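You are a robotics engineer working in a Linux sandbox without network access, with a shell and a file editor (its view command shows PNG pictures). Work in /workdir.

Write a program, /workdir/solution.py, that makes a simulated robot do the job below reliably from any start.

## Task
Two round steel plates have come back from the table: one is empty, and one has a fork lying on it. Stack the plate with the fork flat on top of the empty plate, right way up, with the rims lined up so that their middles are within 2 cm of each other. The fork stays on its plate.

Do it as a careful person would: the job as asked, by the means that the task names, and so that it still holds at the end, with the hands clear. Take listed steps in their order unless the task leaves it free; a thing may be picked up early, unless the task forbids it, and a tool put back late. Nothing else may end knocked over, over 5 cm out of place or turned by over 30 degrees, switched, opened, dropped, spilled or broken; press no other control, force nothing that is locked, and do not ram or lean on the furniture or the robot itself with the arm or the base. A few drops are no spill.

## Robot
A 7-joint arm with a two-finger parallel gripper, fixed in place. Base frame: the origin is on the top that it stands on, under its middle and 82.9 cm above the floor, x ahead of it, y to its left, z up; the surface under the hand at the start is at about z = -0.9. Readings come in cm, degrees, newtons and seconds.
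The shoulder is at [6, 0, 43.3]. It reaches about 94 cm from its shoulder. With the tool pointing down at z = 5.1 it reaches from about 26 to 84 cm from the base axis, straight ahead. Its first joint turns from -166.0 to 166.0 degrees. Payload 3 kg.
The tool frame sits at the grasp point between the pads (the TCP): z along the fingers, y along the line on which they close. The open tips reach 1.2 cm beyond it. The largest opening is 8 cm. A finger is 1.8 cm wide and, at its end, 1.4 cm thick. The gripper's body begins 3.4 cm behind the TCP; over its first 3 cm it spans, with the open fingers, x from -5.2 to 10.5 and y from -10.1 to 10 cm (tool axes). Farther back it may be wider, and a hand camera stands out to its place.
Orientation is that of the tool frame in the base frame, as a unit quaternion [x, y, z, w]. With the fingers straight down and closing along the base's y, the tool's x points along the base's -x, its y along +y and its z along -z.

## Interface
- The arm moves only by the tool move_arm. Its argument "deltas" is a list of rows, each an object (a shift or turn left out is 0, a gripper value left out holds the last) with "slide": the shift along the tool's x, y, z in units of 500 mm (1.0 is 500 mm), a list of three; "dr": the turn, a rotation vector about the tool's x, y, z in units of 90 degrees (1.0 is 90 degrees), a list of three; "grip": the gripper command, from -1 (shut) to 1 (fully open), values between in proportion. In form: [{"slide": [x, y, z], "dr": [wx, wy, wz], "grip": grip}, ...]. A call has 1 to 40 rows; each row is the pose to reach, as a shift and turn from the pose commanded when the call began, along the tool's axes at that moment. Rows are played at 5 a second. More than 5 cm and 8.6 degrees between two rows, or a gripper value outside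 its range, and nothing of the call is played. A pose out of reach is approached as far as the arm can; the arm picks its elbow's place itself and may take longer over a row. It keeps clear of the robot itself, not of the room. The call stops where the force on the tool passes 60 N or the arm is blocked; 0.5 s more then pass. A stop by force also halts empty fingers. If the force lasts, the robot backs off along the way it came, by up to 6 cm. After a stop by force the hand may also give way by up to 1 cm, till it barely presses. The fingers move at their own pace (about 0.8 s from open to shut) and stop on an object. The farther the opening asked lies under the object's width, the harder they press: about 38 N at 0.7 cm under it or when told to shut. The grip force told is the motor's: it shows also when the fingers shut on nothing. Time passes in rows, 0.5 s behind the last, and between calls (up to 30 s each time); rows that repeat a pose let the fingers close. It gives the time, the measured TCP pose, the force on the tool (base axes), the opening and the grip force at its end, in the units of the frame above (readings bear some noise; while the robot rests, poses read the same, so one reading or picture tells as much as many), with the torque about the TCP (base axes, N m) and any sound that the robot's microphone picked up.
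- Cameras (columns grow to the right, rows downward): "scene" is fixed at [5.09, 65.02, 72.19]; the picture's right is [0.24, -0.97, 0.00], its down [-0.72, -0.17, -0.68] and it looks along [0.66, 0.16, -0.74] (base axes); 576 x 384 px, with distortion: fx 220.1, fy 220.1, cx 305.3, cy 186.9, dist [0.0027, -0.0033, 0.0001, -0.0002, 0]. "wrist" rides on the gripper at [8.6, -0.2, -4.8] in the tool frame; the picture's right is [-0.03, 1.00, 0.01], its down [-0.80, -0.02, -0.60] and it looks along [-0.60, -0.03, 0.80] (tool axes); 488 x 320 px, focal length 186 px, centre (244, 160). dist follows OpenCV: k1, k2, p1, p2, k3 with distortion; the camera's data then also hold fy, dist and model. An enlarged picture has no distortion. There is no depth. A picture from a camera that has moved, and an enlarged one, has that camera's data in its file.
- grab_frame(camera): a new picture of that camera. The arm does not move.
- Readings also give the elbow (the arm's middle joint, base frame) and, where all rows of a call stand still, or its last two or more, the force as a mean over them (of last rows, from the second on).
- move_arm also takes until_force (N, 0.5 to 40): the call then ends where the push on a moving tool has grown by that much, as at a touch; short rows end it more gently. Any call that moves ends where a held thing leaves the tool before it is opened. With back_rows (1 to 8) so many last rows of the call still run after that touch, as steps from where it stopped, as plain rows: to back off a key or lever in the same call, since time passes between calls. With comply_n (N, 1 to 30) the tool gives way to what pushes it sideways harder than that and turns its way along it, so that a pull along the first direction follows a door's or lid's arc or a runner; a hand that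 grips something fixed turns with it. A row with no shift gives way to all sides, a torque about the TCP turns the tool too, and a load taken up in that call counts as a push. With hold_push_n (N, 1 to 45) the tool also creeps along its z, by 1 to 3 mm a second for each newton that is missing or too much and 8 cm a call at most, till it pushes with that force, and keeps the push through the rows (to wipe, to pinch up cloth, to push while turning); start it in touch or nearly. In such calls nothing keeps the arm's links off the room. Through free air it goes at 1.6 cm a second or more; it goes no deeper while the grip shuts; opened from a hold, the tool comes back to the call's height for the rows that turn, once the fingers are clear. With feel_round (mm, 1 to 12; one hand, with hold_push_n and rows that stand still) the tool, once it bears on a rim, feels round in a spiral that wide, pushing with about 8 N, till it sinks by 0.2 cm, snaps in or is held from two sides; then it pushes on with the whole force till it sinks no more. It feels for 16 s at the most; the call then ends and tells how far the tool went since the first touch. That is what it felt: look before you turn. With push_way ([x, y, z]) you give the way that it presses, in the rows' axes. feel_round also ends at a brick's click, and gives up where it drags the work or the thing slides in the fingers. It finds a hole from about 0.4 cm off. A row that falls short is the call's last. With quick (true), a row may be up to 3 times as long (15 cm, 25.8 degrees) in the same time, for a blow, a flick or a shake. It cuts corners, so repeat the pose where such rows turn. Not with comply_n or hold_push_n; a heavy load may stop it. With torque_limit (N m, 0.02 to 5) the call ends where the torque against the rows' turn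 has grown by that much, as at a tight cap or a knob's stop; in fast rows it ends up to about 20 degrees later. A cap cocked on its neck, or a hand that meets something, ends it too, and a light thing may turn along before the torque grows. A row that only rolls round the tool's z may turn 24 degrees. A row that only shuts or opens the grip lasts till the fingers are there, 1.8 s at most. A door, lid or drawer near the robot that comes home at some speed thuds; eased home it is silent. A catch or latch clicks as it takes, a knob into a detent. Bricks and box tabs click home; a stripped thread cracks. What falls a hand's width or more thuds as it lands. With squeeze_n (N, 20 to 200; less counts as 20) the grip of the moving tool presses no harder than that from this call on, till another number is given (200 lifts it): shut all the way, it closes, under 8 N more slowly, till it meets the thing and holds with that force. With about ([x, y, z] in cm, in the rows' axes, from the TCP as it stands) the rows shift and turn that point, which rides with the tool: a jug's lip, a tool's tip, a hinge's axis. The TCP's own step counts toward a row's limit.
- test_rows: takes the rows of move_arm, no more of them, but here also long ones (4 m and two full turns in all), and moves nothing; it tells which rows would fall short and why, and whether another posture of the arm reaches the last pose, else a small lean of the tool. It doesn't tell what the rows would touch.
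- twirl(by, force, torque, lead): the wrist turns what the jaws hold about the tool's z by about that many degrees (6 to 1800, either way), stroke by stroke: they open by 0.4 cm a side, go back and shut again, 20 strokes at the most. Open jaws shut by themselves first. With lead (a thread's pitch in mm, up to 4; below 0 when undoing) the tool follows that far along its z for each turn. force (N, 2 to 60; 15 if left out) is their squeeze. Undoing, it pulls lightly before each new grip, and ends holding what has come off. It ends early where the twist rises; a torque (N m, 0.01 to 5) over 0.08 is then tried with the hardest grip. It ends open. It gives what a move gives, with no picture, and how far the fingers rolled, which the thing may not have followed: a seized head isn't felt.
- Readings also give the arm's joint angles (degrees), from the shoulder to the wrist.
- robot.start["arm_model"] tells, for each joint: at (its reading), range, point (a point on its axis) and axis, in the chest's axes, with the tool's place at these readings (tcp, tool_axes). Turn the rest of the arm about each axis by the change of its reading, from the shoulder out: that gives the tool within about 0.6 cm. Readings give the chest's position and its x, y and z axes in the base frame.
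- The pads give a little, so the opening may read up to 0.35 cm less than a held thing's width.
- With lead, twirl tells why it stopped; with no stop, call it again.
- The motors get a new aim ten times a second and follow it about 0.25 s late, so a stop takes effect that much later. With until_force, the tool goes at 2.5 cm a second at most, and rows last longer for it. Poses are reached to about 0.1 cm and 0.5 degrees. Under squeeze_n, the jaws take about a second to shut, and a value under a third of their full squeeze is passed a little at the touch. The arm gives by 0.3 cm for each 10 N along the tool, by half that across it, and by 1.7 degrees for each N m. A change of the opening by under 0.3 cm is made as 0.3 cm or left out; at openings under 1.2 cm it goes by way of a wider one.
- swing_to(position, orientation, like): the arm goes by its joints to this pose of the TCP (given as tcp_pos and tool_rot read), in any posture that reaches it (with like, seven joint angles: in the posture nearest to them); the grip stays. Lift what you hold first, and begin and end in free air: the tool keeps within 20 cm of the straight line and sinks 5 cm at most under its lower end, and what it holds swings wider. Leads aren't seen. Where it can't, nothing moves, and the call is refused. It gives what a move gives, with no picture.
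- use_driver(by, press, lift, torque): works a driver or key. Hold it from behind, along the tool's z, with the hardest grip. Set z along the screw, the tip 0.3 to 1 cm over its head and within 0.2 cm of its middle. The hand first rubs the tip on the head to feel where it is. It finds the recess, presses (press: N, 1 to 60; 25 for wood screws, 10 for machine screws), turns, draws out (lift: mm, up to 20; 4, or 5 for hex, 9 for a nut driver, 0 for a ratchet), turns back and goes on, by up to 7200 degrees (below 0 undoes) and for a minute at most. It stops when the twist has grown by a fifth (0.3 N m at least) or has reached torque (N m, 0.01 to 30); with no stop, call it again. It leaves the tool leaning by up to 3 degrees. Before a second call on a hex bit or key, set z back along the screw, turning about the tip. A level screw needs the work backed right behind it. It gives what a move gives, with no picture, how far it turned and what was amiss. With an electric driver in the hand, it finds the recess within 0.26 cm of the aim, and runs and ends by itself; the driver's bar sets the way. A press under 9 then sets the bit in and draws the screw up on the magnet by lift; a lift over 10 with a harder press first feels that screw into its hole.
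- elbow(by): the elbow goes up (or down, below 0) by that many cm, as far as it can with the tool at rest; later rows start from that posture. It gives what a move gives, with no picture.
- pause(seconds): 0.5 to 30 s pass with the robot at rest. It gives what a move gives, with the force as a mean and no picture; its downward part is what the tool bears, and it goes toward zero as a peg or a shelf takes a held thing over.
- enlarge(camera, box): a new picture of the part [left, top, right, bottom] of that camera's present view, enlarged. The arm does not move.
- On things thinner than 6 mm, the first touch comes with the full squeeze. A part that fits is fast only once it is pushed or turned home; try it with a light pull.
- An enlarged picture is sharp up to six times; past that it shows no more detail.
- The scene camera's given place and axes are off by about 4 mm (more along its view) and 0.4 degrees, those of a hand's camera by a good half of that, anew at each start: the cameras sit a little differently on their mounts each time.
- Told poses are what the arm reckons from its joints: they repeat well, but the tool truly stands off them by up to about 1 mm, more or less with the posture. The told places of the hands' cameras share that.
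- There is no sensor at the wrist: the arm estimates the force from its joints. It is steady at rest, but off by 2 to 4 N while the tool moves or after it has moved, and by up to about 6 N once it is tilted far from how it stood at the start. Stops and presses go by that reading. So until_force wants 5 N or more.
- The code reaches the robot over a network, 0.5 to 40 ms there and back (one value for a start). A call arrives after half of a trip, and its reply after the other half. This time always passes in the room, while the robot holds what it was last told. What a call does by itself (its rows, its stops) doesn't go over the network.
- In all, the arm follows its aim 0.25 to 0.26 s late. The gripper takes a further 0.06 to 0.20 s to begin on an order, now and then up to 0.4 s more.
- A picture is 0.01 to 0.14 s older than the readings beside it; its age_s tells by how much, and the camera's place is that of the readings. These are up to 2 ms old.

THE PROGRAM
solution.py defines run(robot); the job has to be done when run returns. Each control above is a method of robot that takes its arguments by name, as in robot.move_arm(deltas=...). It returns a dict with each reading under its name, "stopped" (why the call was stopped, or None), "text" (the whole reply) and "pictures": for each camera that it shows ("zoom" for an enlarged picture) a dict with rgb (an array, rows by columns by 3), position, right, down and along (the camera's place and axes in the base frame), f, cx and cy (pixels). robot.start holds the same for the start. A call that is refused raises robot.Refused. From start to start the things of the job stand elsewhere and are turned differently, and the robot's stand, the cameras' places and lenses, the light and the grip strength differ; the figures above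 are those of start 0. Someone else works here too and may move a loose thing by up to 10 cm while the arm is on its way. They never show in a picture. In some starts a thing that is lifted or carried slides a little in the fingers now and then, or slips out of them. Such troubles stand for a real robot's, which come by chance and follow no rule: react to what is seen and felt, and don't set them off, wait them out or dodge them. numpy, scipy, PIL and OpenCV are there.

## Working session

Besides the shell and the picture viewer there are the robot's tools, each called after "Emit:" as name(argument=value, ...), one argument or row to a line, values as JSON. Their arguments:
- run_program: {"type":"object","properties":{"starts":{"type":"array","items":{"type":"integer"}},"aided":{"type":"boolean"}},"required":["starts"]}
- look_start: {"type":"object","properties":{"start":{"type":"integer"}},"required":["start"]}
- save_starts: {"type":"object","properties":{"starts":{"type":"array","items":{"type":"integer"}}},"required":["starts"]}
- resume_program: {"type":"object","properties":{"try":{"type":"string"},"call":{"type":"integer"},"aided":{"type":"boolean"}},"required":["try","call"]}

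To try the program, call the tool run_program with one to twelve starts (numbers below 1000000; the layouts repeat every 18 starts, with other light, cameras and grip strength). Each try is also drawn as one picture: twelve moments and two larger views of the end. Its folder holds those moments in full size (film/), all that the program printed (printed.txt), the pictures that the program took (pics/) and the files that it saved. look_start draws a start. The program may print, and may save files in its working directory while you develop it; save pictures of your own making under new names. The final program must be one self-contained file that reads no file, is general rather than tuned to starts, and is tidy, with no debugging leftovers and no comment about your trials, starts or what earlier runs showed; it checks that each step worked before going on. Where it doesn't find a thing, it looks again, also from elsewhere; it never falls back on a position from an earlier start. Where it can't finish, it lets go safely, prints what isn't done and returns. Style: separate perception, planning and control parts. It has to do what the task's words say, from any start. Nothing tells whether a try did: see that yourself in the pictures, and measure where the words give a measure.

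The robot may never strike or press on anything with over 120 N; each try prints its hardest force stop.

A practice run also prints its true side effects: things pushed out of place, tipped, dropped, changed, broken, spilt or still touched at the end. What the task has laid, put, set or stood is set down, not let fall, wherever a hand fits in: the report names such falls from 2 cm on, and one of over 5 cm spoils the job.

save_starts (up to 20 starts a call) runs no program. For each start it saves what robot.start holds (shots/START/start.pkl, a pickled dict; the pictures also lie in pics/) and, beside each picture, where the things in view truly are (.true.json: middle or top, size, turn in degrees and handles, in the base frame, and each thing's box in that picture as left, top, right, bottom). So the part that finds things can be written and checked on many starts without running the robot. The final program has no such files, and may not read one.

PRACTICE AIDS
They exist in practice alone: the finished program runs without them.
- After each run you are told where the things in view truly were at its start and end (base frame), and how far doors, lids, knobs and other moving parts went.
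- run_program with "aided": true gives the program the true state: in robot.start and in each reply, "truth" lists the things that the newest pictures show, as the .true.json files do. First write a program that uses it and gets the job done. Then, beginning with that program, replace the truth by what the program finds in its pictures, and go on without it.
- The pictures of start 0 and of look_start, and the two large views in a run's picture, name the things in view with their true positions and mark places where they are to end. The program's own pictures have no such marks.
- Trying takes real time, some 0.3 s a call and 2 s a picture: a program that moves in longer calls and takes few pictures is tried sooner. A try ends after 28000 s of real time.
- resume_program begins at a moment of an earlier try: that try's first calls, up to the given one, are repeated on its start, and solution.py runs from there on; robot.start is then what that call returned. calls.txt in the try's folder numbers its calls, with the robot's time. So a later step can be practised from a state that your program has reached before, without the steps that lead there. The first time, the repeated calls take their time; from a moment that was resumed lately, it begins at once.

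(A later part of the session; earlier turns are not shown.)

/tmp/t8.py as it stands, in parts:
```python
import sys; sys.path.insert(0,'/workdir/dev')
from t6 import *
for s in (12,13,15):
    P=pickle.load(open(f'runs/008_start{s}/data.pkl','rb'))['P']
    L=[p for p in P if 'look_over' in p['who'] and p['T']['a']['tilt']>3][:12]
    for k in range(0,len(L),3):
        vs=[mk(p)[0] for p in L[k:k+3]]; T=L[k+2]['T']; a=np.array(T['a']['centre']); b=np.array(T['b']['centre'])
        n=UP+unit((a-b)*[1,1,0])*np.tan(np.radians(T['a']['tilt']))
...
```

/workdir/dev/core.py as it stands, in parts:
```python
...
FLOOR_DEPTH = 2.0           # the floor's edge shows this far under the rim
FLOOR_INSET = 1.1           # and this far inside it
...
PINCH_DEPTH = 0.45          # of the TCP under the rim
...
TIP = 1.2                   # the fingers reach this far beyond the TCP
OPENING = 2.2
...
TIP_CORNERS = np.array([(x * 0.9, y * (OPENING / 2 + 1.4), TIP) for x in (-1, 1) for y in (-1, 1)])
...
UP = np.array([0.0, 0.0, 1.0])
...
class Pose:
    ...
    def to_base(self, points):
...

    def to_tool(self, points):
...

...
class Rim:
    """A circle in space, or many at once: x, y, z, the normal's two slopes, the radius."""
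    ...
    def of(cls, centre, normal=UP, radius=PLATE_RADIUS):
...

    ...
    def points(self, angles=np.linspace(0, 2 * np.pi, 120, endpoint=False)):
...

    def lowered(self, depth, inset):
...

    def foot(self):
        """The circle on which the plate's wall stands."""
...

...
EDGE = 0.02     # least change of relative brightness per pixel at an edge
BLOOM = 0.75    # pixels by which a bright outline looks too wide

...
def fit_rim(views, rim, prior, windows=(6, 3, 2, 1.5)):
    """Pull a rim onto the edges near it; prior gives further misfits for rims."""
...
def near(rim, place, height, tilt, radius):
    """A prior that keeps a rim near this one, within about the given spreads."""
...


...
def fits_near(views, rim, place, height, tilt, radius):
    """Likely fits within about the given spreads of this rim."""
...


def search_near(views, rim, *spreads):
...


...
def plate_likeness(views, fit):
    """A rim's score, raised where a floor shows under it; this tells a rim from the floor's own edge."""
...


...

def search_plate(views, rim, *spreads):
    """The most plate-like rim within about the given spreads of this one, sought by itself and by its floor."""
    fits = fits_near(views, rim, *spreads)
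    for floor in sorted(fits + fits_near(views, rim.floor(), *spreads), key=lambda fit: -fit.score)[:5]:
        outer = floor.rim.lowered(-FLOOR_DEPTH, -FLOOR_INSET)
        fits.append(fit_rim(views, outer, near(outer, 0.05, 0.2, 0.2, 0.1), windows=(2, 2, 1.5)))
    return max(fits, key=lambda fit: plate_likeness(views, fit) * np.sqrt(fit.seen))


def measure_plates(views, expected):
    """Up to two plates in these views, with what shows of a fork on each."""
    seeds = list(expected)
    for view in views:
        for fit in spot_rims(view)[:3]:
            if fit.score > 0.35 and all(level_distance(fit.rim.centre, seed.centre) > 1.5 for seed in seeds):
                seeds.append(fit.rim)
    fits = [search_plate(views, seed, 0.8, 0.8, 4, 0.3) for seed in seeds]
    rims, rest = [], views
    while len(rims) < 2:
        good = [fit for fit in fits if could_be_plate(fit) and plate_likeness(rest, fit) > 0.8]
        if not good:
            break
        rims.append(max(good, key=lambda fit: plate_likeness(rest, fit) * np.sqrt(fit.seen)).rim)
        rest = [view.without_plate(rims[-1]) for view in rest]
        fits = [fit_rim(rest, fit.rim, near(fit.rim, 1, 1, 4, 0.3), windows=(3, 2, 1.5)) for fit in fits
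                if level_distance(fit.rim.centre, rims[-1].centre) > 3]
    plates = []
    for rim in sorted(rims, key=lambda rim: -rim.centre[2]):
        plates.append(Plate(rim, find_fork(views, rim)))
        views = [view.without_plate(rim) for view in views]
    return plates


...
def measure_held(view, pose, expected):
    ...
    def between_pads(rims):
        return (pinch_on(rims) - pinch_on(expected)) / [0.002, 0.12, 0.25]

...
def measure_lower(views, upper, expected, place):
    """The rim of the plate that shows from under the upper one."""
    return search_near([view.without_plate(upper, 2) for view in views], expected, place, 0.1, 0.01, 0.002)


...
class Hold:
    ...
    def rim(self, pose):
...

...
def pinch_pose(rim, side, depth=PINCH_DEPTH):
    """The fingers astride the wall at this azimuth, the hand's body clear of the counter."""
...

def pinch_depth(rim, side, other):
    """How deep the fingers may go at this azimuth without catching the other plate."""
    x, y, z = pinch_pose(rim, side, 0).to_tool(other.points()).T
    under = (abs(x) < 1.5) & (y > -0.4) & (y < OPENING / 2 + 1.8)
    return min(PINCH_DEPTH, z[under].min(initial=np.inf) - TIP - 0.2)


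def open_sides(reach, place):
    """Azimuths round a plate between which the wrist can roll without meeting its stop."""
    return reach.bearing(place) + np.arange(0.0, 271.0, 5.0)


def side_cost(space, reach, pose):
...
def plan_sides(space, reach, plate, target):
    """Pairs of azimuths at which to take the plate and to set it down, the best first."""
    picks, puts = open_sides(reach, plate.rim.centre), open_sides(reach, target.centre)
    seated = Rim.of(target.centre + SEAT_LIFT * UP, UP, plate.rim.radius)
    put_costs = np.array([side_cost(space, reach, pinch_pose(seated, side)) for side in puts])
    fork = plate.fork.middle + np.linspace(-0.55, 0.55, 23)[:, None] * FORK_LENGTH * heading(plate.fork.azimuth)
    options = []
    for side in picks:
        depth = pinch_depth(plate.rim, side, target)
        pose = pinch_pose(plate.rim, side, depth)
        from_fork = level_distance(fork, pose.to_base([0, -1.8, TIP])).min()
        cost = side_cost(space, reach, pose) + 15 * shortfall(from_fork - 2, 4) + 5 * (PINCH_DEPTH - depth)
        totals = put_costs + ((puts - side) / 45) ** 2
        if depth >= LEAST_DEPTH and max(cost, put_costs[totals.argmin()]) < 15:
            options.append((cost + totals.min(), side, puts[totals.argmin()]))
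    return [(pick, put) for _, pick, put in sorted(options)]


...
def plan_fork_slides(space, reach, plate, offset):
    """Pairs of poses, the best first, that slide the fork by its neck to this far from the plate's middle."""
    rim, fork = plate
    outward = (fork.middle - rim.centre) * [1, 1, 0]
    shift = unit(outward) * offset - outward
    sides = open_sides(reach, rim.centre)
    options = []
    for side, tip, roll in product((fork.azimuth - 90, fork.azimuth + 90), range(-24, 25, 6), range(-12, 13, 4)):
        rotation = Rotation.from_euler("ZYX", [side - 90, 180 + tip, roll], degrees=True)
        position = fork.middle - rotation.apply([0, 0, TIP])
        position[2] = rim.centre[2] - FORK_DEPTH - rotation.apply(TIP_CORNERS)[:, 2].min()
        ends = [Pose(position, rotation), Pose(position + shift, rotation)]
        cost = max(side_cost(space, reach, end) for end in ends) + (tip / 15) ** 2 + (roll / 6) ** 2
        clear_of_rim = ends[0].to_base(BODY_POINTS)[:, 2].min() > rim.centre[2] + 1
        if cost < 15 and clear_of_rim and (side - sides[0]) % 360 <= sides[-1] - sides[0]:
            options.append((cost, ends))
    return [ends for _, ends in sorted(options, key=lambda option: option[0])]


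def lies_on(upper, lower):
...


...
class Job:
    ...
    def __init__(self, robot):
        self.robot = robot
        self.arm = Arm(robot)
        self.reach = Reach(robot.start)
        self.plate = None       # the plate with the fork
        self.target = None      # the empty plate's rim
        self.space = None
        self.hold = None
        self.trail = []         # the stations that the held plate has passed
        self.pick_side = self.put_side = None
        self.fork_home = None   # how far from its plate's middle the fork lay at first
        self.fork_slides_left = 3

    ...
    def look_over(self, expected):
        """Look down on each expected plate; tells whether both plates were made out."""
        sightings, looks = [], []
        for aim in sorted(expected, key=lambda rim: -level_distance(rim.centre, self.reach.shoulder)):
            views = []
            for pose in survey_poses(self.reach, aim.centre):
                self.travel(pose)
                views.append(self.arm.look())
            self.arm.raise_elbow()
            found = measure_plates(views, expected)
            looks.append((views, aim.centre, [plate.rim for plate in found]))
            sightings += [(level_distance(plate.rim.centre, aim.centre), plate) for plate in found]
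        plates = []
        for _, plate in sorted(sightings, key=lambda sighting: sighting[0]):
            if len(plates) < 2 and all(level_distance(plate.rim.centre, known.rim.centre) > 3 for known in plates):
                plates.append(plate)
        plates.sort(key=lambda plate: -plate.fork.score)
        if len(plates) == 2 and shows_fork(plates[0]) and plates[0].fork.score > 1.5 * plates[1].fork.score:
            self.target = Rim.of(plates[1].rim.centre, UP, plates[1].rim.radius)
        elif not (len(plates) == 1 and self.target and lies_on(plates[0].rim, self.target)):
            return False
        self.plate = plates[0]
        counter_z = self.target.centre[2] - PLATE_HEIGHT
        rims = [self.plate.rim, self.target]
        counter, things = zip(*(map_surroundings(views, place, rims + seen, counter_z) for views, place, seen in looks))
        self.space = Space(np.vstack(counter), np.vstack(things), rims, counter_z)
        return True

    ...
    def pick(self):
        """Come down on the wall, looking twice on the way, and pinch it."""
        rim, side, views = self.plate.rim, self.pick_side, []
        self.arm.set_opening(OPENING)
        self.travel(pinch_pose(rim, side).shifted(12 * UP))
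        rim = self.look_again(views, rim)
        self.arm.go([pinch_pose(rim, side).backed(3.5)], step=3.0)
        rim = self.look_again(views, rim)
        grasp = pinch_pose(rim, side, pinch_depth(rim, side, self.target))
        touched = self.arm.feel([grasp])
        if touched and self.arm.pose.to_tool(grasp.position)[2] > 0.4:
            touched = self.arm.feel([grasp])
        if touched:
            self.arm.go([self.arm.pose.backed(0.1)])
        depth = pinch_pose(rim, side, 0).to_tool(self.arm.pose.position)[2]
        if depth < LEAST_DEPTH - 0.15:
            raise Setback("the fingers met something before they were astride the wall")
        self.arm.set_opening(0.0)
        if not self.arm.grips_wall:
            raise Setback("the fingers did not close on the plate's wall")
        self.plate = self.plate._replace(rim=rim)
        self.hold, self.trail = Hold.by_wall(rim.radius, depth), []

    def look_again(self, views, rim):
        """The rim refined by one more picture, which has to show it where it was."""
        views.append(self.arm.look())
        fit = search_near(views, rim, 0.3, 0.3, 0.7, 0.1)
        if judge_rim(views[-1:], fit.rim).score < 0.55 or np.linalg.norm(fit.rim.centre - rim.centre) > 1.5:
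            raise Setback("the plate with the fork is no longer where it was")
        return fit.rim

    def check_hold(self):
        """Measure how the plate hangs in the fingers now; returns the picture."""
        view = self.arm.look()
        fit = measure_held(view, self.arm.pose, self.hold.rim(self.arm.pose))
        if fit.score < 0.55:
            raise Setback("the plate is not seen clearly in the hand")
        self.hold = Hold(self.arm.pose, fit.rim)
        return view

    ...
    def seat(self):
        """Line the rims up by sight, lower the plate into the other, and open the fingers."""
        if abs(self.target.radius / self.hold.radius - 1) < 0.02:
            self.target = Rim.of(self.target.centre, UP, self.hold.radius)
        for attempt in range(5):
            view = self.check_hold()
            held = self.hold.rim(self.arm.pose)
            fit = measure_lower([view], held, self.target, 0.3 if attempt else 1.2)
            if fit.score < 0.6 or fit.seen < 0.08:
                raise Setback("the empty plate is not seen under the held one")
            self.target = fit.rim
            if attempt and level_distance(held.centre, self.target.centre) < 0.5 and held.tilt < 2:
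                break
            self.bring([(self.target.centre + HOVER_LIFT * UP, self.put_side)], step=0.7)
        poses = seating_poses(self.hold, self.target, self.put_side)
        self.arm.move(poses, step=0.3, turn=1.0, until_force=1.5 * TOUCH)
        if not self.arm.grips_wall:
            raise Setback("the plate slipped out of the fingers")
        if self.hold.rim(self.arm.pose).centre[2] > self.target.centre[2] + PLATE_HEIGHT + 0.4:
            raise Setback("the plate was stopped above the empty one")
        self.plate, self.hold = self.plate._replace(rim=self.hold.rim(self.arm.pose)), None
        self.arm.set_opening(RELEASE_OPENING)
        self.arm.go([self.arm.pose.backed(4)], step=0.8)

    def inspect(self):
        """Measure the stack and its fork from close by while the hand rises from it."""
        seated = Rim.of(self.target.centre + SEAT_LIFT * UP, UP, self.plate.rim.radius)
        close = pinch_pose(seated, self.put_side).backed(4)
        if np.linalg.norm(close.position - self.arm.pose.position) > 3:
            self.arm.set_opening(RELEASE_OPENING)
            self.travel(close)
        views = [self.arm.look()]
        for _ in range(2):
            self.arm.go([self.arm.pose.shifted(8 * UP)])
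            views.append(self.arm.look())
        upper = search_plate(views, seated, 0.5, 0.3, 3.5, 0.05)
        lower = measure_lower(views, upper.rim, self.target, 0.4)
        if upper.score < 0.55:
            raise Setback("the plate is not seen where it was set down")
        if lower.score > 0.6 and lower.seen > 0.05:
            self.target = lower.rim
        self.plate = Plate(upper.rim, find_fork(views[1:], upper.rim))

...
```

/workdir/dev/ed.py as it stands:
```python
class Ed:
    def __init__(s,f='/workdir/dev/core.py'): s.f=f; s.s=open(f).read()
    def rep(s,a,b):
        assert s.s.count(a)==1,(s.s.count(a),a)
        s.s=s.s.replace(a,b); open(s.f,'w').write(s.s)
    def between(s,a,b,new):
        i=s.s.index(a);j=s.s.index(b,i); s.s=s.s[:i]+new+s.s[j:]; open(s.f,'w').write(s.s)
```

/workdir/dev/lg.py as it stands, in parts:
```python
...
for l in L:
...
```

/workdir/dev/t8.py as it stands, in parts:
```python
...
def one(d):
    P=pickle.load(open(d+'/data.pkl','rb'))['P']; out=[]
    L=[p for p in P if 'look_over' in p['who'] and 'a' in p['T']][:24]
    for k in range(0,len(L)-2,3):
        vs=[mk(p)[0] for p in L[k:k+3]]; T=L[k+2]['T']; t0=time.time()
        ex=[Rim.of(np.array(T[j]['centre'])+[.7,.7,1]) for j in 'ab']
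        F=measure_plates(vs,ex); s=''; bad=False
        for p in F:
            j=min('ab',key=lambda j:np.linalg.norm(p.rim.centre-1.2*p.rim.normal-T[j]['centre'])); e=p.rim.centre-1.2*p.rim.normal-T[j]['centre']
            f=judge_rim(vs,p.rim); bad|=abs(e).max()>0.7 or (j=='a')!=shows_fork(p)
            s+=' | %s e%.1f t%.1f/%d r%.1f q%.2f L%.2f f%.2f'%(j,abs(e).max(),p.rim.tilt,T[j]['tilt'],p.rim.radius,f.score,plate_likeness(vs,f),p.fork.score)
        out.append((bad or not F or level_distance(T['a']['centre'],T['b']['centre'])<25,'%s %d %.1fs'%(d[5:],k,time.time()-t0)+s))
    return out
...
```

```bash
cd /workdir && python3 dev/lg.py 010_start28 150 200 all | grep -m1 -B3 'did not arrive' | cut -c1-150
cd dev && python3 - <<'E'
from ed import *
e=Ed()
e.rep("> rim.centre[2] + 1\n        if cost","> rim.centre[2] + 0.6\n        if cost")
e.between('def pinch_depth(','def open_sides(','''def pinch_depth(rim, side, other):
    """How deep the fingers can go at this azimuth without meeting the other plate or the counter."""
    pose = pinch_pose(rim, side, 0)
    x, y, z = pose.to_tool(other.points()).T
    under = (abs(x) < 1.5) & (y > -0.4) & (y < OPENING / 2 + 1.8)
    depth = min(PINCH_DEPTH, z[under].min(initial=np.inf) - TIP - 0.2)
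    if lies_on(rim, other):
        depth = min(depth, pose.to_base(TIP_CORNERS)[:, 2].min() - other.foot().centre[2] - 0.3)
    return depth


''')
e.rep("+ 5 * (PINCH_DEPTH - depth)","+ 8 * (PINCH_DEPTH - depth)")
e.rep('''def measure_plates(views, expected):
    """Up to two plates in these views, with what shows of a fork on each."""
''','''def measure_plates(views, expected, radius_spread):
    """Up to two plates in these views, with what shows of a fork on each."""
''')
e.rep("                seeds.append(fit.rim)\n","                seeds.append(Rim.of(fit.rim.centre, UP, expected[0].radius))\n")
e.rep("search_plate(views, seed, 0.8, 0.8, 4, 0.3)","search_plate(views, seed, 0.8, 0.8, 4, radius_spread)")
e.rep("near(fit.rim, 1, 1, 4, 0.3), windows","near(fit.rim, 1, 1, 4, radius_spread), windows")
e.between('def search_plate(','def measure_plates(','''def search_plate(views, rim, place, height, tilt, radius):
    """The most plate-like rim within about the given spreads of this one, sought by itself and by its floor."""
    fits = fits_near(views, rim, place, height, tilt, radius)
    floors = fits + fits_near(views, rim.floor(), place, height, tilt, max(radius, 0.1))
    for floor in sorted(floors, key=lambda fit: -fit.score)[:5]:
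        outer = floor.rim.lowered(-FLOOR_DEPTH, -FLOOR_INSET)
        outer = Rim.of(outer.centre, outer.normal, np.clip(outer.radius, rim.radius - 5 * radius, rim.radius + 5 * radius))
        fits.append(fit_rim(views, outer, near(outer, 0.05, 0.2, 0.2, radius), windows=(2, 2, 1.5)))
    return max(fits, key=lambda fit: plate_likeness(views, fit) * np.sqrt(fit.seen))


''')
e.rep("found = measure_plates(views, expected)","found = measure_plates(views, expected, self.radius_spread)")
e.rep("search_near(views, rim, 0.3, 0.3, 0.7, 0.1)","search_near(views, rim, 0.3, 0.3, 0.7, self.radius_spread / 3)")
e.rep("search_plate(views, seated, 0.5, 0.3, 3.5, 0.05)","search_plate(views, seated, 0.5, 0.3, 3.5, FIXED)")
e.rep("0.1, 0.01, 0.002)","0.02, FIXED, FIXED)")
e.rep("[0.002, 0.12, 0.25]","[FIXED, 0.12, 0.25]")
e.rep('''BLOOM = 0.75 ''','''FIXED = 0.002   # a spread that holds a figure as it is
BLOOM = 0.75 ''')
e.rep('''        self.pick_side = self.put_side = None
''','''        self.pick_side = self.put_side = None
        self.radius_spread = 0.3
''')
e.rep('''        self.plate = self.plate._replace(rim=rim)
        self.hold, self.trail''','''        self.note_close_look(rim)
        self.hold, self.trail''')
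e.rep('''    def check_hold(self):''','''    def note_close_look(self, rim):
        """Keep the rim as seen from close by; a like plate on the same counter shares its size and height."""
        self.plate, self.radius_spread = self.plate._replace(rim=rim), FIXED
        if (not lies_on(rim, self.target) and abs(rim.radius / self.target.radius - 1) < 0.025
                and abs(rim.centre[2] - self.target.centre[2]) < 0.9):
            self.target = Rim.of(np.r_[self.target.centre[:2], rim.centre[2]], UP, rim.radius)

    def check_hold(self):''')
e.rep('''        if abs(self.target.radius / self.hold.radius - 1) < 0.02:
            self.target = Rim.of(self.target.centre, UP, self.hold.radius)
''','')
t=Ed('/workdir/dev/t8.py'); t.rep("F=measure_plates(vs,ex)","F=measure_plates(vs,ex,0.3 if k<6 else FIXED)"); t.rep("+[.7,.7,1])","+[.7,.7,1],UP,12.56)")
E
```

```text
move n15 t153.7 [41.61 -5.36 31.69] F [0.3 -0.2 -1.1] op 7.96 J [-8 -18 -1 155 0 52 0] a [77.8 50.5 2.6] -121 3 | b [78.0 50.4 1.1] -43 0 | f [78.4 50
move n17 t158.8 [5.85 35.78 31.83] F [-0.2 -0.1 0.5] op 7.96 J [33 -34 59 154 33 60 -26] 
move n20 t164.2 [15.8 18.34 31.88] F [0.2 -0.3 0.0] op 7.96 J [113 -90 -62 174 -55 97 57] 
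PRINT Setback: the arm did not arrive (out of reach).
```

```bash
cd /workdir && wc -l dev/core.py && cat dev/core.py | sed -n 1,520p
```

```text
1127 dev/core.py
"""Stack the steel plate that carries a fork on the empty one.

The plates are found as circles in space whose outlines match the edges in
several pictures; the things around them come from stereo with the hand camera.
The hand pinches the plate's wall, carries it low and level round the clutter,
lines the two rims up by sight, seats the plate by touch and checks the result.

Lengths are in cm and angles in degrees, in the base frame unless said otherwise.
"""
import copy
from collections import namedtuple
from contextlib import suppress
from itertools import product

import cv2
import numpy as np
from scipy import ndimage
from scipy.spatial.transform import Rotation

# The things of the job. The radius and the rim's height only seed the search.
PLATE_RADIUS = 12.5
PLATE_HEIGHT = 2.45
FOOT_INSET = 0.8            # the wall's foot lies this far inside the rim
FLOOR_DEPTH = 2.0           # the floor's edge shows this far under the rim
FLOOR_INSET = 1.1           # and this far inside it
BEAD = 0.08                 # half the thickness of the rim's edge
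RIM_Z = 2.0
FORK_LENGTH = 19.0
FORK_DEPTH = 1.6            # the finger tips go this far under the rim to take the fork's neck

# The grip on the wall.
LEAN = 20.0                 # the tool leans out this far to lie along the wall
PINCH_INSET = 0.25          # the wall's middle lies this far inside the rim
PINCH_DEPTH = 0.45          # of the TCP under the rim
LEAST_DEPTH = -0.45
TIP = 1.2                   # the fingers reach this far beyond the TCP
OPENING = 2.2
RELEASE_OPENING = 1.7
WALL_IN_GRIP = (0.1, 0.9)   # openings that mean a wall is between the pads
TOUCH = 6.0                 # N

# Heights of the carried plate over where a plate stands on the counter.
LOW_LIFT = 1.9
PASS_LIFT = 4.3
HOVER_LIFT = 3.5
SEAT_LIFT = 1.7

# What counts as done.
FLAT_WITHIN = 3.0
CENTRED_WITHIN = 1.2
FORK_WITHIN = 1.8
ATTEMPTS = 8

# The robot: its mounting slab (lower and upper corner) and its hand (tool frame).
MOUNT = np.array([[-21.0, -15.0, 5.5], [15.5, 22.5, 10.5]])
CAMERA_ON_TOOL = np.array([8.6, 0.0, -4.8])
BODY_POINTS = np.array(
    [(x, y, -3.4) for x in (-5.2, -1.8, 1.8, 5.2) for y in np.linspace(-10.2, 10.2, 7)]
    + [(x, y, -3.4) for x in (8.0, 11.0) for y in (-2.2, 2.2)]
    + list(product((-7.0, 7.0), (-7.0, 7.0), (-15.0, -24.0))))
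HAND_POINTS = np.vstack([BODY_POINTS, (0.0, 2.6, TIP), (0.0, 3.5, -1.0)])
TIP_CORNERS = np.array([(x * 0.9, y * (OPENING / 2 + 1.4), TIP) for x in (-1, 1) for y in (-1, 1)])
TRAVEL_Z = 30.0

UP = np.array([0.0, 0.0, 1.0])


class Setback(Exception):
    """A step did not work; the job goes on from a new look."""


# ---------------------------------------------------------------- geometry

def unit(vectors):
    vectors = np.asarray(vectors, float)
    return vectors / np.maximum(np.linalg.norm(vectors, axis=-1, keepdims=True), 1e-9)


def heading(azimuth):
    angle = np.radians(azimuth)
    return np.stack([np.cos(angle), np.sin(angle), np.zeros_like(angle)], axis=-1)


def azimuth_of(vector):
    return float(np.degrees(np.arctan2(vector[1], vector[0])))


def level_distance(a, b):
    return np.linalg.norm((np.asarray(a) - np.asarray(b))[..., :2], axis=-1)


def turn_about(axis, degrees):
    return Rotation.from_rotvec(unit(axis) * degrees, degrees=True)


class Pose:
    """Place and orientation of the tool."""

    def __init__(self, position, rotation):
        self.position = np.asarray(position, float)
        self.rotation = rotation

    def to_base(self, points):
        return self.rotation.apply(points) + self.position

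    def to_tool(self, points):
        return self.rotation.inv().apply(np.asarray(points) - self.position)

    def shifted(self, shift):
        return Pose(self.position + shift, self.rotation)

    def backed(self, distance):
        return Pose(self.to_base([0.0, 0.0, -distance]), self.rotation)

    def turn_to(self, other):
        return (self.rotation.inv() * other.rotation).as_rotvec(degrees=True)

    def toward(self, other, part):
        turn = Rotation.from_rotvec(self.turn_to(other) * part, degrees=True)
        return Pose(self.position + (other.position - self.position) * part, self.rotation * turn)


class Rim:
    """A circle in space, or many at once: x, y, z, the normal's two slopes, the radius."""

    def __init__(self, numbers):
        self.numbers = np.array(numbers, float)
        self.centre = self.numbers[..., :3]
        self.radius = self.numbers[..., 5]
        slopes = self.numbers[..., 3:5]
        self.normal = unit(np.concatenate([slopes, np.ones_like(slopes[..., :1])], axis=-1))

    @classmethod
    def of(cls, centre, normal=UP, radius=PLATE_RADIUS):
        centre, normal = np.broadcast_arrays(np.asarray(centre, float), normal)
        radii = np.full(centre.shape[:-1] + (1,), radius)
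        return cls(np.concatenate([centre, normal[..., :2] / normal[..., 2:], radii], axis=-1))

    @property
    def tilt(self):
        return np.degrees(np.arccos(self.normal[..., 2]))

    def points(self, angles=np.linspace(0, 2 * np.pi, 120, endpoint=False)):
        first = unit(np.cross([0.0, 1.0, 0.0], self.normal))[..., None, :]
        second = np.cross(self.normal[..., None, :], first)
        ring = first * np.cos(angles)[:, None] + second * np.sin(angles)[:, None]
        return self.centre[..., None, :] + self.radius[..., None, None] * ring

    def lowered(self, depth, inset):
        return Rim.of(self.centre - depth * self.normal, self.normal, self.radius - inset)

    def foot(self):
        """The circle on which the plate's wall stands."""
        return self.lowered(PLATE_HEIGHT, FOOT_INSET)

    def floor(self):
        """The edge of the plate's floor, as seen from inside."""
        return self.lowered(FLOOR_DEPTH, FLOOR_INSET)


# -------------------------------------------------------------- perception

EDGE = 0.02     # least change of relative brightness per pixel at an edge
FIXED = 0.002   # a spread that holds a figure as it is
BLOOM = 0.75    # pixels by which a bright outline looks too wide

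Fit = namedtuple("Fit", "rim score seen")
Fork = namedtuple("Fork", "score middle azimuth")
Plate = namedtuple("Plate", "rim fork")


def sample(image, pixels, mode=cv2.INTER_LINEAR):
    grid = np.clip(pixels, -9, 9999).astype(np.float32).reshape(-1, pixels.shape[-2], 2)
    return cv2.remap(image, grid, None, mode).reshape(pixels.shape[:-1] + image.shape[2:])


class View:
    """A picture with its camera, its edges and the part of it that nothing hides."""

    def __init__(self, picture):
        self.position = np.asarray(picture["position"], float)
        self.axes = np.array([picture[name] for name in ("right", "down", "along")], float)
        self.focal = np.array([picture["f"], picture.get("fy", picture["f"])], float)
        self.middle = np.array([picture["cx"], picture["cy"]], float) - 0.5
        self.grey = np.asarray(picture["rgb"], np.float32).mean(axis=2)
        if picture.get("dist") is not None:
            lens = np.vstack([np.c_[np.diag(self.focal), self.middle], UP])
            self.grey = cv2.undistort(self.grey, lens, np.asarray(picture["dist"], float))
        smooth = cv2.GaussianBlur(self.grey, (0, 0), 0.8)
        slope = np.dstack([cv2.Scharr(smooth, -1, 1, 0), cv2.Scharr(smooth, -1, 0, 1)]) / 32
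        self.slope = slope / (cv2.GaussianBlur(self.grey, (0, 0), 6.0) + 25)[..., None]
        self.usable = np.zeros(self.grey.shape, np.uint8)
        self.usable[2:-2, 2:-2] = 1

    def project(self, points):
        local = (np.asarray(points) - self.position) @ self.axes.T
        return local[..., :2] / np.maximum(local[..., 2:], 0.3) * self.focal + self.middle

    def on_plane(self, pixels, z):
        rays = (pixels - self.middle) / self.focal @ self.axes[:2] + self.axes[2]
        reach = (z - self.position[2]) / np.minimum(rays[..., 2], -1e-3)
        return self.position + rays * reach[..., None]

    def sees(self, pixels):
        return sample(self.usable, pixels, cv2.INTER_NEAREST) > 0

    def without(self, bodies, margin=0):
        """This view less the pixels that the convex bodies (sets of points) cover."""
        hidden = np.zeros_like(self.usable)
        for points in bodies:
            cv2.fillPoly(hidden, [cv2.convexHull(np.round(self.project(points)).astype(np.int32))], 1)
        view = copy.copy(self)
        view.usable = self.usable * (1 - cv2.dilate(hidden, np.ones((2 * margin + 1,) * 2)))
        return view

    def without_plate(self, rim, margin=3):
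        return self.without([np.vstack([rim.points(), rim.foot().points()])], margin)

    def without_hand(self, pose, opening):
        outline = ((1.15, -0.3, 1.45), (1.15, 1.5, 1.45), (1.4, -0.3, -3.4), (1.4, 3.0, -3.4))
        fingers = [[(x * width, side * (opening / 2 + y), z) for x in (-1, 1) for width, y, z in outline]
                   for side in (-1, 1)]
        palm = [(x, y, z) for x in (-2, 2.5) for y in (-10, 10) for z in (-3.5, -6)]
        return self.without([pose.to_base(body) for body in fingers + [palm]])


def rim_outline(view, rim, angles):
    """Pixels on the outer contour of a rim, and the contour's outward normals."""
    points = rim.points(angles)
    along = rim.points(angles + 0.01) - points
    points = points + BEAD * unit(np.cross(points - view.position, along))
    pixels = view.project(points)
    tangents = unit(view.project(points + along) - pixels)
    normals = np.stack([-tangents[..., 1], tangents[..., 0]], axis=-1)
    return pixels + BLOOM * normals, normals


def spread_angles(view, rim, count):
    """Angles round a rim, denser where it is near the camera."""
    angles = np.linspace(0, 2 * np.pi, 361)
    rays = unit(rim.points(angles) - view.position)
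    length = np.r_[0, np.cumsum(np.linalg.norm(np.diff(rays, axis=0), axis=1) ** 0.6)]
    return np.interp(np.linspace(0, length[-1], count, endpoint=False), length, angles)


def trace_edge(view, pixels, normals, window):
    """How far along each normal the picture turns darker, and how clearly (0 to 1)."""
    steps = np.arange(-window - 1, window + 1.01, 0.5)
    lines = pixels[:, None] + normals[:, None] * steps[:, None]
    slope = sample(view.slope, lines, cv2.INTER_CUBIC)
    fall = -(slope * normals[:, None]).sum(axis=-1)
    before, here, after = fall[:, :-2], fall[:, 1:-1], fall[:, 2:]
    peak = (here > before) & (here >= after) & (here > EDGE) & view.sees(lines)[:, 1:-1]
    peak &= here > 0.85 * np.linalg.norm(slope[:, 1:-1], axis=-1)
    merit = np.where(peak, here * np.exp(-0.7 * (steps[1:-1] / window) ** 2), 0)
    best = np.arange(len(pixels)), merit.argmax(axis=1)
    bend = np.minimum(before[best] - 2 * here[best] + after[best], -1e-6)
    shift = steps[best[1] + 1] + 0.25 * (before[best] - after[best]) / bend
    return shift * peak[best], np.minimum(here[best] / (3 * EDGE), 1) * peak[best]


def judge_rim(views, rim):
    """The share of the rim's visible outline that lies on edges, and the share that is visible."""
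    hits, seen = [], []
    for view in views:
        pixels, normals = rim_outline(view, rim, spread_angles(view, rim, 160))
        shift, clarity = trace_edge(view, pixels, normals, 2)
        seen.append(view.sees(pixels))
        hits.append(clarity * np.exp(-0.5 * (shift / 0.8) ** 2) * seen[-1])
    return Fit(rim, np.sum(hits) / max(np.sum(seen), 1), np.mean(seen))


def fit_rim(views, rim, prior, windows=(6, 3, 2, 1.5)):
    """Pull a rim onto the edges near it; prior gives further misfits for rims."""
    nudges = np.vstack([np.zeros(6), np.eye(6) * 1e-4])
    angles = [spread_angles(view, rim, 160) for view in views]
    for window in windows:
        edges = []
        for view, angle in zip(views, angles):
            pixels, normals = rim_outline(view, rim, angle)
            shift, clarity = trace_edge(view, pixels, normals, window)
            edges.append((pixels + normals * shift[:, None], normals, clarity))
        for scale in (window, window / 2, window / 3):
            nudged = Rim(rim.numbers + nudges)
            misfits = [prior(nudged)]
            for view, angle, (edge, normals, clarity) in zip(views, angles, edges):
                miss = ((rim_outline(view, nudged, angle)[0] - edge) * normals).sum(axis=-1)
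                misfits.append(miss * np.sqrt(clarity) / (1 + (miss[0] / scale) ** 2))
            misfits = np.hstack(misfits)
            step = np.linalg.lstsq((misfits[1:] - misfits[0]).T / 1e-4, misfits[0], rcond=None)[0]
            rim = Rim(rim.numbers - step)
    return judge_rim(views, rim)


def near(rim, place, height, tilt, radius):
    """A prior that keeps a rim near this one, within about the given spreads."""
    spread = np.array([place, place, height, np.radians(tilt), np.radians(tilt), radius])
    return lambda rims: (rims.numbers - rim.numbers) / spread


def rough_scores(view, rims):
    """How well each of many rims runs along edges, forgiving a few pixels."""
    size = np.linalg.norm(view.slope, axis=2)
    gain = view.usable / np.maximum(size, 3 * EDGE)
    layers = []
    for way in heading(np.arange(12) * 30.0)[:, :2].astype(np.float32):
        fall = np.maximum(-view.slope @ way - 0.8 * size, 0) * gain
        layers.append(cv2.GaussianBlur(cv2.dilate(fall, np.ones((3, 3))), (0, 0), 2.0) * view.usable)
    pixels, normals = rim_outline(view, rims, spread_angles(view, Rim(rims.numbers.mean(axis=0)), 90))
    ways = np.round(np.arctan2(normals[..., 1], normals[..., 0]) * 6 / np.pi).astype(int) % 12
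    pixels = np.clip(np.round(pixels), 0, np.array(view.grey.shape[::-1]) - 1).astype(int)
    return np.array(layers)[ways, pixels[..., 1], pixels[..., 0]].mean(axis=-1)


def likely_fits(views, guesses, prior):
    """The fits that grow from the most promising of many guesses."""
    scores = sum(rough_scores(view, guesses) for view in views)
    return [fit_rim(views, Rim(guesses.numbers[k]), prior) for k in np.argsort(-scores)[:10]]


def fits_near(views, rim, place, height, tilt, radius):
    """Likely fits within about the given spreads of this rim."""
    spread = np.array([place, place, height, np.radians(tilt), np.radians(tilt), radius])
    scatter = np.random.default_rng(0).normal(size=(2000, 6)) * np.linspace(0, 1.3, 2000)[:, None] ** 0.5
    return likely_fits(views, Rim(rim.numbers + scatter * spread), near(rim, place, height, tilt, radius))


def search_near(views, rim, *spreads):
    return max(fits_near(views, rim, *spreads), key=lambda fit: fit.score * fit.seen)


def spot_rims(view, z=RIM_Z):
    """Level, bright, plate-sized circles in one picture, the clearest first."""
    slope = (view.slope * 1000).astype(np.int16)
    edges = cv2.Canny(slope[..., 0].copy(), slope[..., 1].copy(), 30, 70, L2gradient=True)
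    rows, columns = np.nonzero(edges * view.usable)
    pixels = np.c_[columns, rows].astype(float)
    points = view.on_plane(pixels, z)
    ahead = view.on_plane(pixels + unit(view.slope[rows, columns])[:, ::-1] * [0.1, -0.1], z)
    middles = points + PLATE_RADIUS * np.cross(unit(ahead - points), UP)
    bins = np.arange(-120.5, 121)
    votes = np.histogram2d(middles[:, 0], middles[:, 1], [bins, bins],
                           weights=np.linalg.norm(points - view.position, axis=1))[0]
    votes = ndimage.gaussian_filter(votes, 1.0) - ndimage.gaussian_filter(votes, 3.0)
    peaks = np.argwhere((votes == ndimage.maximum_filter(votes, 5)) & (votes > 0))
    guesses = [Rim.of([*(bins[peak] + 0.5), z]) for peak in peaks[np.argsort(-votes[tuple(peaks.T)])[:10]]]
    fits = [fit_rim([view], guess, near(guess, 2, 0.5, 0.6, 0.1)) for guess in guesses]
    return sorted((fit for fit in fits if fit.seen > 0.3), key=lambda fit: -fit.score)


def agreed_places(views):
    """Places where two viewpoints agree on a plate, and those that one alone suggests."""
    sightings = [(view, fit.rim.centre) for view in reversed(views)
                 for fit in spot_rims(view) if fit.score > 0.65]
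    agreed, suggested = [], []
    for view, place in sightings:
        backed = any(level_distance(place, other) < 3 and np.linalg.norm(view.position - witness.position) > 10
                     for witness, other in sightings)
        places = agreed if backed else suggested
        if all(level_distance(place, known) > PLATE_RADIUS for known in places):
            places.append(place)
    return agreed, suggested


def plate_likeness(views, fit):
    """A rim's score, raised where a floor shows under it; this tells a rim from the floor's own edge."""
    floor = fit.rim.floor()
    return fit.score + 0.7 * fit_rim(views, floor, near(floor, 0.02, 0.1, 0.1, 0.1), windows=(2, 1.5)).score


def could_be_plate(fit):
    rim = fit.rim
    return (fit.score > 0.5 and fit.seen > 0.25 and abs(rim.radius / PLATE_RADIUS - 1) < 0.13 and rim.tilt < 18
            and -3 < rim.centre[2] - RIM_Z < 6 and np.linalg.norm(rim.centre) < 110)


def search_plate(views, rim, place, height, tilt, radius):
    """The most plate-like rim within about the given spreads of this one, sought by itself and by its floor."""
    fits = fits_near(views, rim, place, height, tilt, radius)
    floors = fits + fits_near(views, rim.floor(), place, height, tilt, max(radius, 0.1))
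    for floor in sorted(floors, key=lambda fit: -fit.score)[:5]:
        outer = floor.rim.lowered(-FLOOR_DEPTH, -FLOOR_INSET)
        outer = Rim.of(outer.centre, outer.normal, np.clip(outer.radius, rim.radius - 5 * radius, rim.radius + 5 * radius))
        fits.append(fit_rim(views, outer, near(outer, 0.05, 0.2, 0.2, radius), windows=(2, 2, 1.5)))
    return max(fits, key=lambda fit: plate_likeness(views, fit) * np.sqrt(fit.seen))


def measure_plates(views, expected, radius_spread):
    """Up to two plates in these views, with what shows of a fork on each."""
    seeds = list(expected)
    for view in views:
        for fit in spot_rims(view)[:3]:
            if fit.score > 0.35 and all(level_distance(fit.rim.centre, seed.centre) > 1.5 for seed in seeds):
                seeds.append(Rim.of(fit.rim.centre, UP, expected[0].radius))
    fits = [search_plate(views, seed, 0.8, 0.8, 4, radius_spread) for seed in seeds]
    rims, rest = [], views
    while len(rims) < 2:
        good = [fit for fit in fits if could_be_plate(fit) and plate_likeness(rest, fit) > 0.8]
        if not good:
            break
        rims.append(max(good, key=lambda fit: plate_likeness(rest, fit) * np.sqrt(fit.seen)).rim)
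        rest = [view.without_plate(rims[-1]) for view in rest]
        fits = [fit_rim(rest, fit.rim, near(fit.rim, 1, 1, 4, radius_spread), windows=(3, 2, 1.5)) for fit in fits
                if level_distance(fit.rim.centre, rims[-1].centre) > 3]
    plates = []
    for rim in sorted(rims, key=lambda rim: -rim.centre[2]):
        plates.append(Plate(rim, find_fork(views, rim)))
        views = [view.without_plate(rim) for view in views]
    return plates


def find_fork(views, rim):
    """The fork-long streak of fine detail on a plate that stays put between views."""
    cell, half = 0.2, 60
    x, y = np.meshgrid(*[np.arange(-half, half + 1) * cell] * 2)
    slopes = rim.numbers[3:5]
    floor = rim.centre + np.dstack([x, y, -0.6 * FLOOR_DEPTH - x * slopes[0] - y * slopes[1]])
    layers = []
    for view in views:
        pixels = view.project(floor)
        patch = cv2.GaussianBlur(np.log(sample(view.grey, pixels) + 20), (0, 0), 0.8)
        brush = cv2.getStructuringElement(cv2.MORPH_ELLIPSE, (9, 9))
        detail = cv2.morphologyEx(patch, cv2.MORPH_CLOSE, brush) - cv2.morphologyEx(patch, cv2.MORPH_OPEN, brush)
        inside = level_distance(view.on_plane(pixels, rim.centre[2]), rim.centre) < rim.radius - 1.5
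        inside &= level_distance(view.on_plane(pixels, rim.foot().centre[2]), rim.centre) < rim.radius - 2.2
        layers.append(cv2.dilate(np.minimum(detail / 0.15, 1) * inside * view.sees(pixels), np.ones((3, 3))))
    detail = np.median(layers, axis=0).astype(np.float32)
    forks = []
    for azimuth in range(0, 180, 3):
        turned = cv2.warpAffine(detail, cv2.getRotationMatrix2D((half, half), azimuth, 1), detail.shape)
        streaks = cv2.blur(turned, (int(FORK_LENGTH / cell) | 1, 3), borderType=cv2.BORDER_CONSTANT)
        streaks = streaks - np.maximum(np.roll(streaks, 11, axis=0), np.roll(streaks, -11, axis=0))
        across, along = (np.array(np.unravel_index(streaks.argmax(), streaks.shape)) - half) * cell
        forks.append(Fork(streaks.max(), rim.centre + heading(azimuth) * along + heading(azimuth + 90) * across, azimuth))
    return max(forks, key=lambda fork: fork.score)


def shows_fork(plate):
    return plate.fork.score > 0.25


def fork_offset(plate):
    return level_distance(plate.fork.middle, plate.rim.centre)


def measure_held(view, pose, expected):
    """The rim of the plate in the fingers, which may have turned or slid from where it is expected."""
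    count = 6000
    scatter = np.random.default_rng(0).normal(size=(count, 6)) * np.linspace(0, 1.3, count)[:, None]
    turns = Rotation.from_rotvec(scatter[:, :3] * [5, 5, 9], degrees=True)
    pinch = pose.to_base(scatter[:, 3:] * [0, 0.2, 0.4])
    guesses = Rim.of(pinch + turns.apply(expected.centre - pose.position), turns.apply(expected.normal), expected.radius)

    def pinch_on(rims):
        offset = pose.position - rims.centre
        height = (offset * rims.normal).sum(axis=-1)
        across = np.linalg.norm(offset - height[..., None] * rims.normal, axis=-1) - np.tan(np.radians(LEAN)) * height
        return np.stack([rims.radius, across, height], axis=-1)

    def between_pads(rims):
        return (pinch_on(rims) - pinch_on(expected)) / [FIXED, 0.12, 0.25]

    fits = [fit_rim([view], expected, between_pads, windows=(2, 1.5))]
    for most in (count // 4, count):
        fits += likely_fits([view], Rim(guesses.numbers[:most]), between_pads)
    return max(fits, key=lambda fit: fit.score - 0.01 * np.sum(between_pads(fit.rim) ** 2))


def measure_lower(views, upper, expected, place):
    """The rim of the plate that shows from under the upper one."""
    return search_near([view.without_plate(upper, 2) for view in views], expected, place, 0.02, FIXED, FIXED)


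def has_moved(view, rim):
    """Whether this picture shows the plate clearly elsewhere than it was."""
    fits = [fit for fit in spot_rims(view, rim.centre[2]) if level_distance(fit.rim.centre, rim.centre) < 14]
    return bool(fits) and fits[0].score > 0.55 and level_distance(fits[0].rim.centre, rim.centre) > 3


def sweep_heights(view, others):
    """The height of what each pixel shows, from matching patches in other views; NaN where unsure."""
    def average(image):
        return cv2.blur(image, (7, 7))

    size = view.grey.shape[::-1]
    corners = np.float32([[0.3, 0.1], [0.7, 0.1], [0.7, 0.5], [0.3, 0.5]]) * np.float32(size)
    levels = view.position[2] - 1 / np.linspace(1 / 400, 1 / 15, 110)
    own = cv2.GaussianBlur(np.sqrt(view.grey), (0, 0), 0.7)
    mean = average(own)
    variance = average(own * own) - mean * mean
    match = np.zeros((len(levels),) + own.shape, np.float32)
    for other in others:
        image = cv2.GaussianBlur(np.sqrt(other.grey), (0, 0), 0.7)
        for k, z in enumerate(levels):
            warp = cv2.getPerspectiveTransform(np.float32(other.project(view.on_plane(corners, z))), corners)
            moved = cv2.warpPerspective(image, warp, size)
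            seen = cv2.warpPerspective(other.usable, warp, size, flags=cv2.INTER_NEAREST)
            moved_mean = average(moved)
            shared = average(own * moved) - mean * moved_mean
            alike = 2 * shared / (variance + average(moved * moved) - moved_mean ** 2 + 0.02)
            match[k] += np.where(seen, alike, 0.5) / len(others)
    best, top = match.argmax(axis=0), match.max(axis=0)
    rival = np.where(abs(np.arange(len(levels))[:, None, None] - best) > 4, match, -1).max(axis=0)
    return np.where((top > 0.6) & (top - rival > 0.1) & (view.usable > 0), levels[best], np.nan)


def map_surroundings(views, place, rims, counter_z):
    """Points on the bare counter round a place, and on the edges of the things there other than the plates."""
    heights = [sweep_heights(view, [other for other in views if other is not view]) for view in views]
    counter, things = [], []
    for view, height in zip(views, heights):
        for rim in rims:
            view = view.without_plate(rim)
        rows, columns = np.nonzero((height > counter_z - 1) & (view.usable > 0))
        points = view.on_plane(np.c_[columns, rows], height[rows, columns])
        votes = sum(abs(ndimage.map_coordinates(other_height, other.project(points).T[::-1], order=0, cval=np.nan)
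                        - points[:, 2]) < 0.8 for other, other_height in zip(views, heights))
        slope = (view.slope * 1000).astype(np.int16)
        edges = cv2.Canny(slope[..., 0].copy(), slope[..., 1].copy(), 50, 90, L2gradient=True)[rows, columns] > 0
        sure = (votes >= 2) & (level_distance(points, place) < 42)
```

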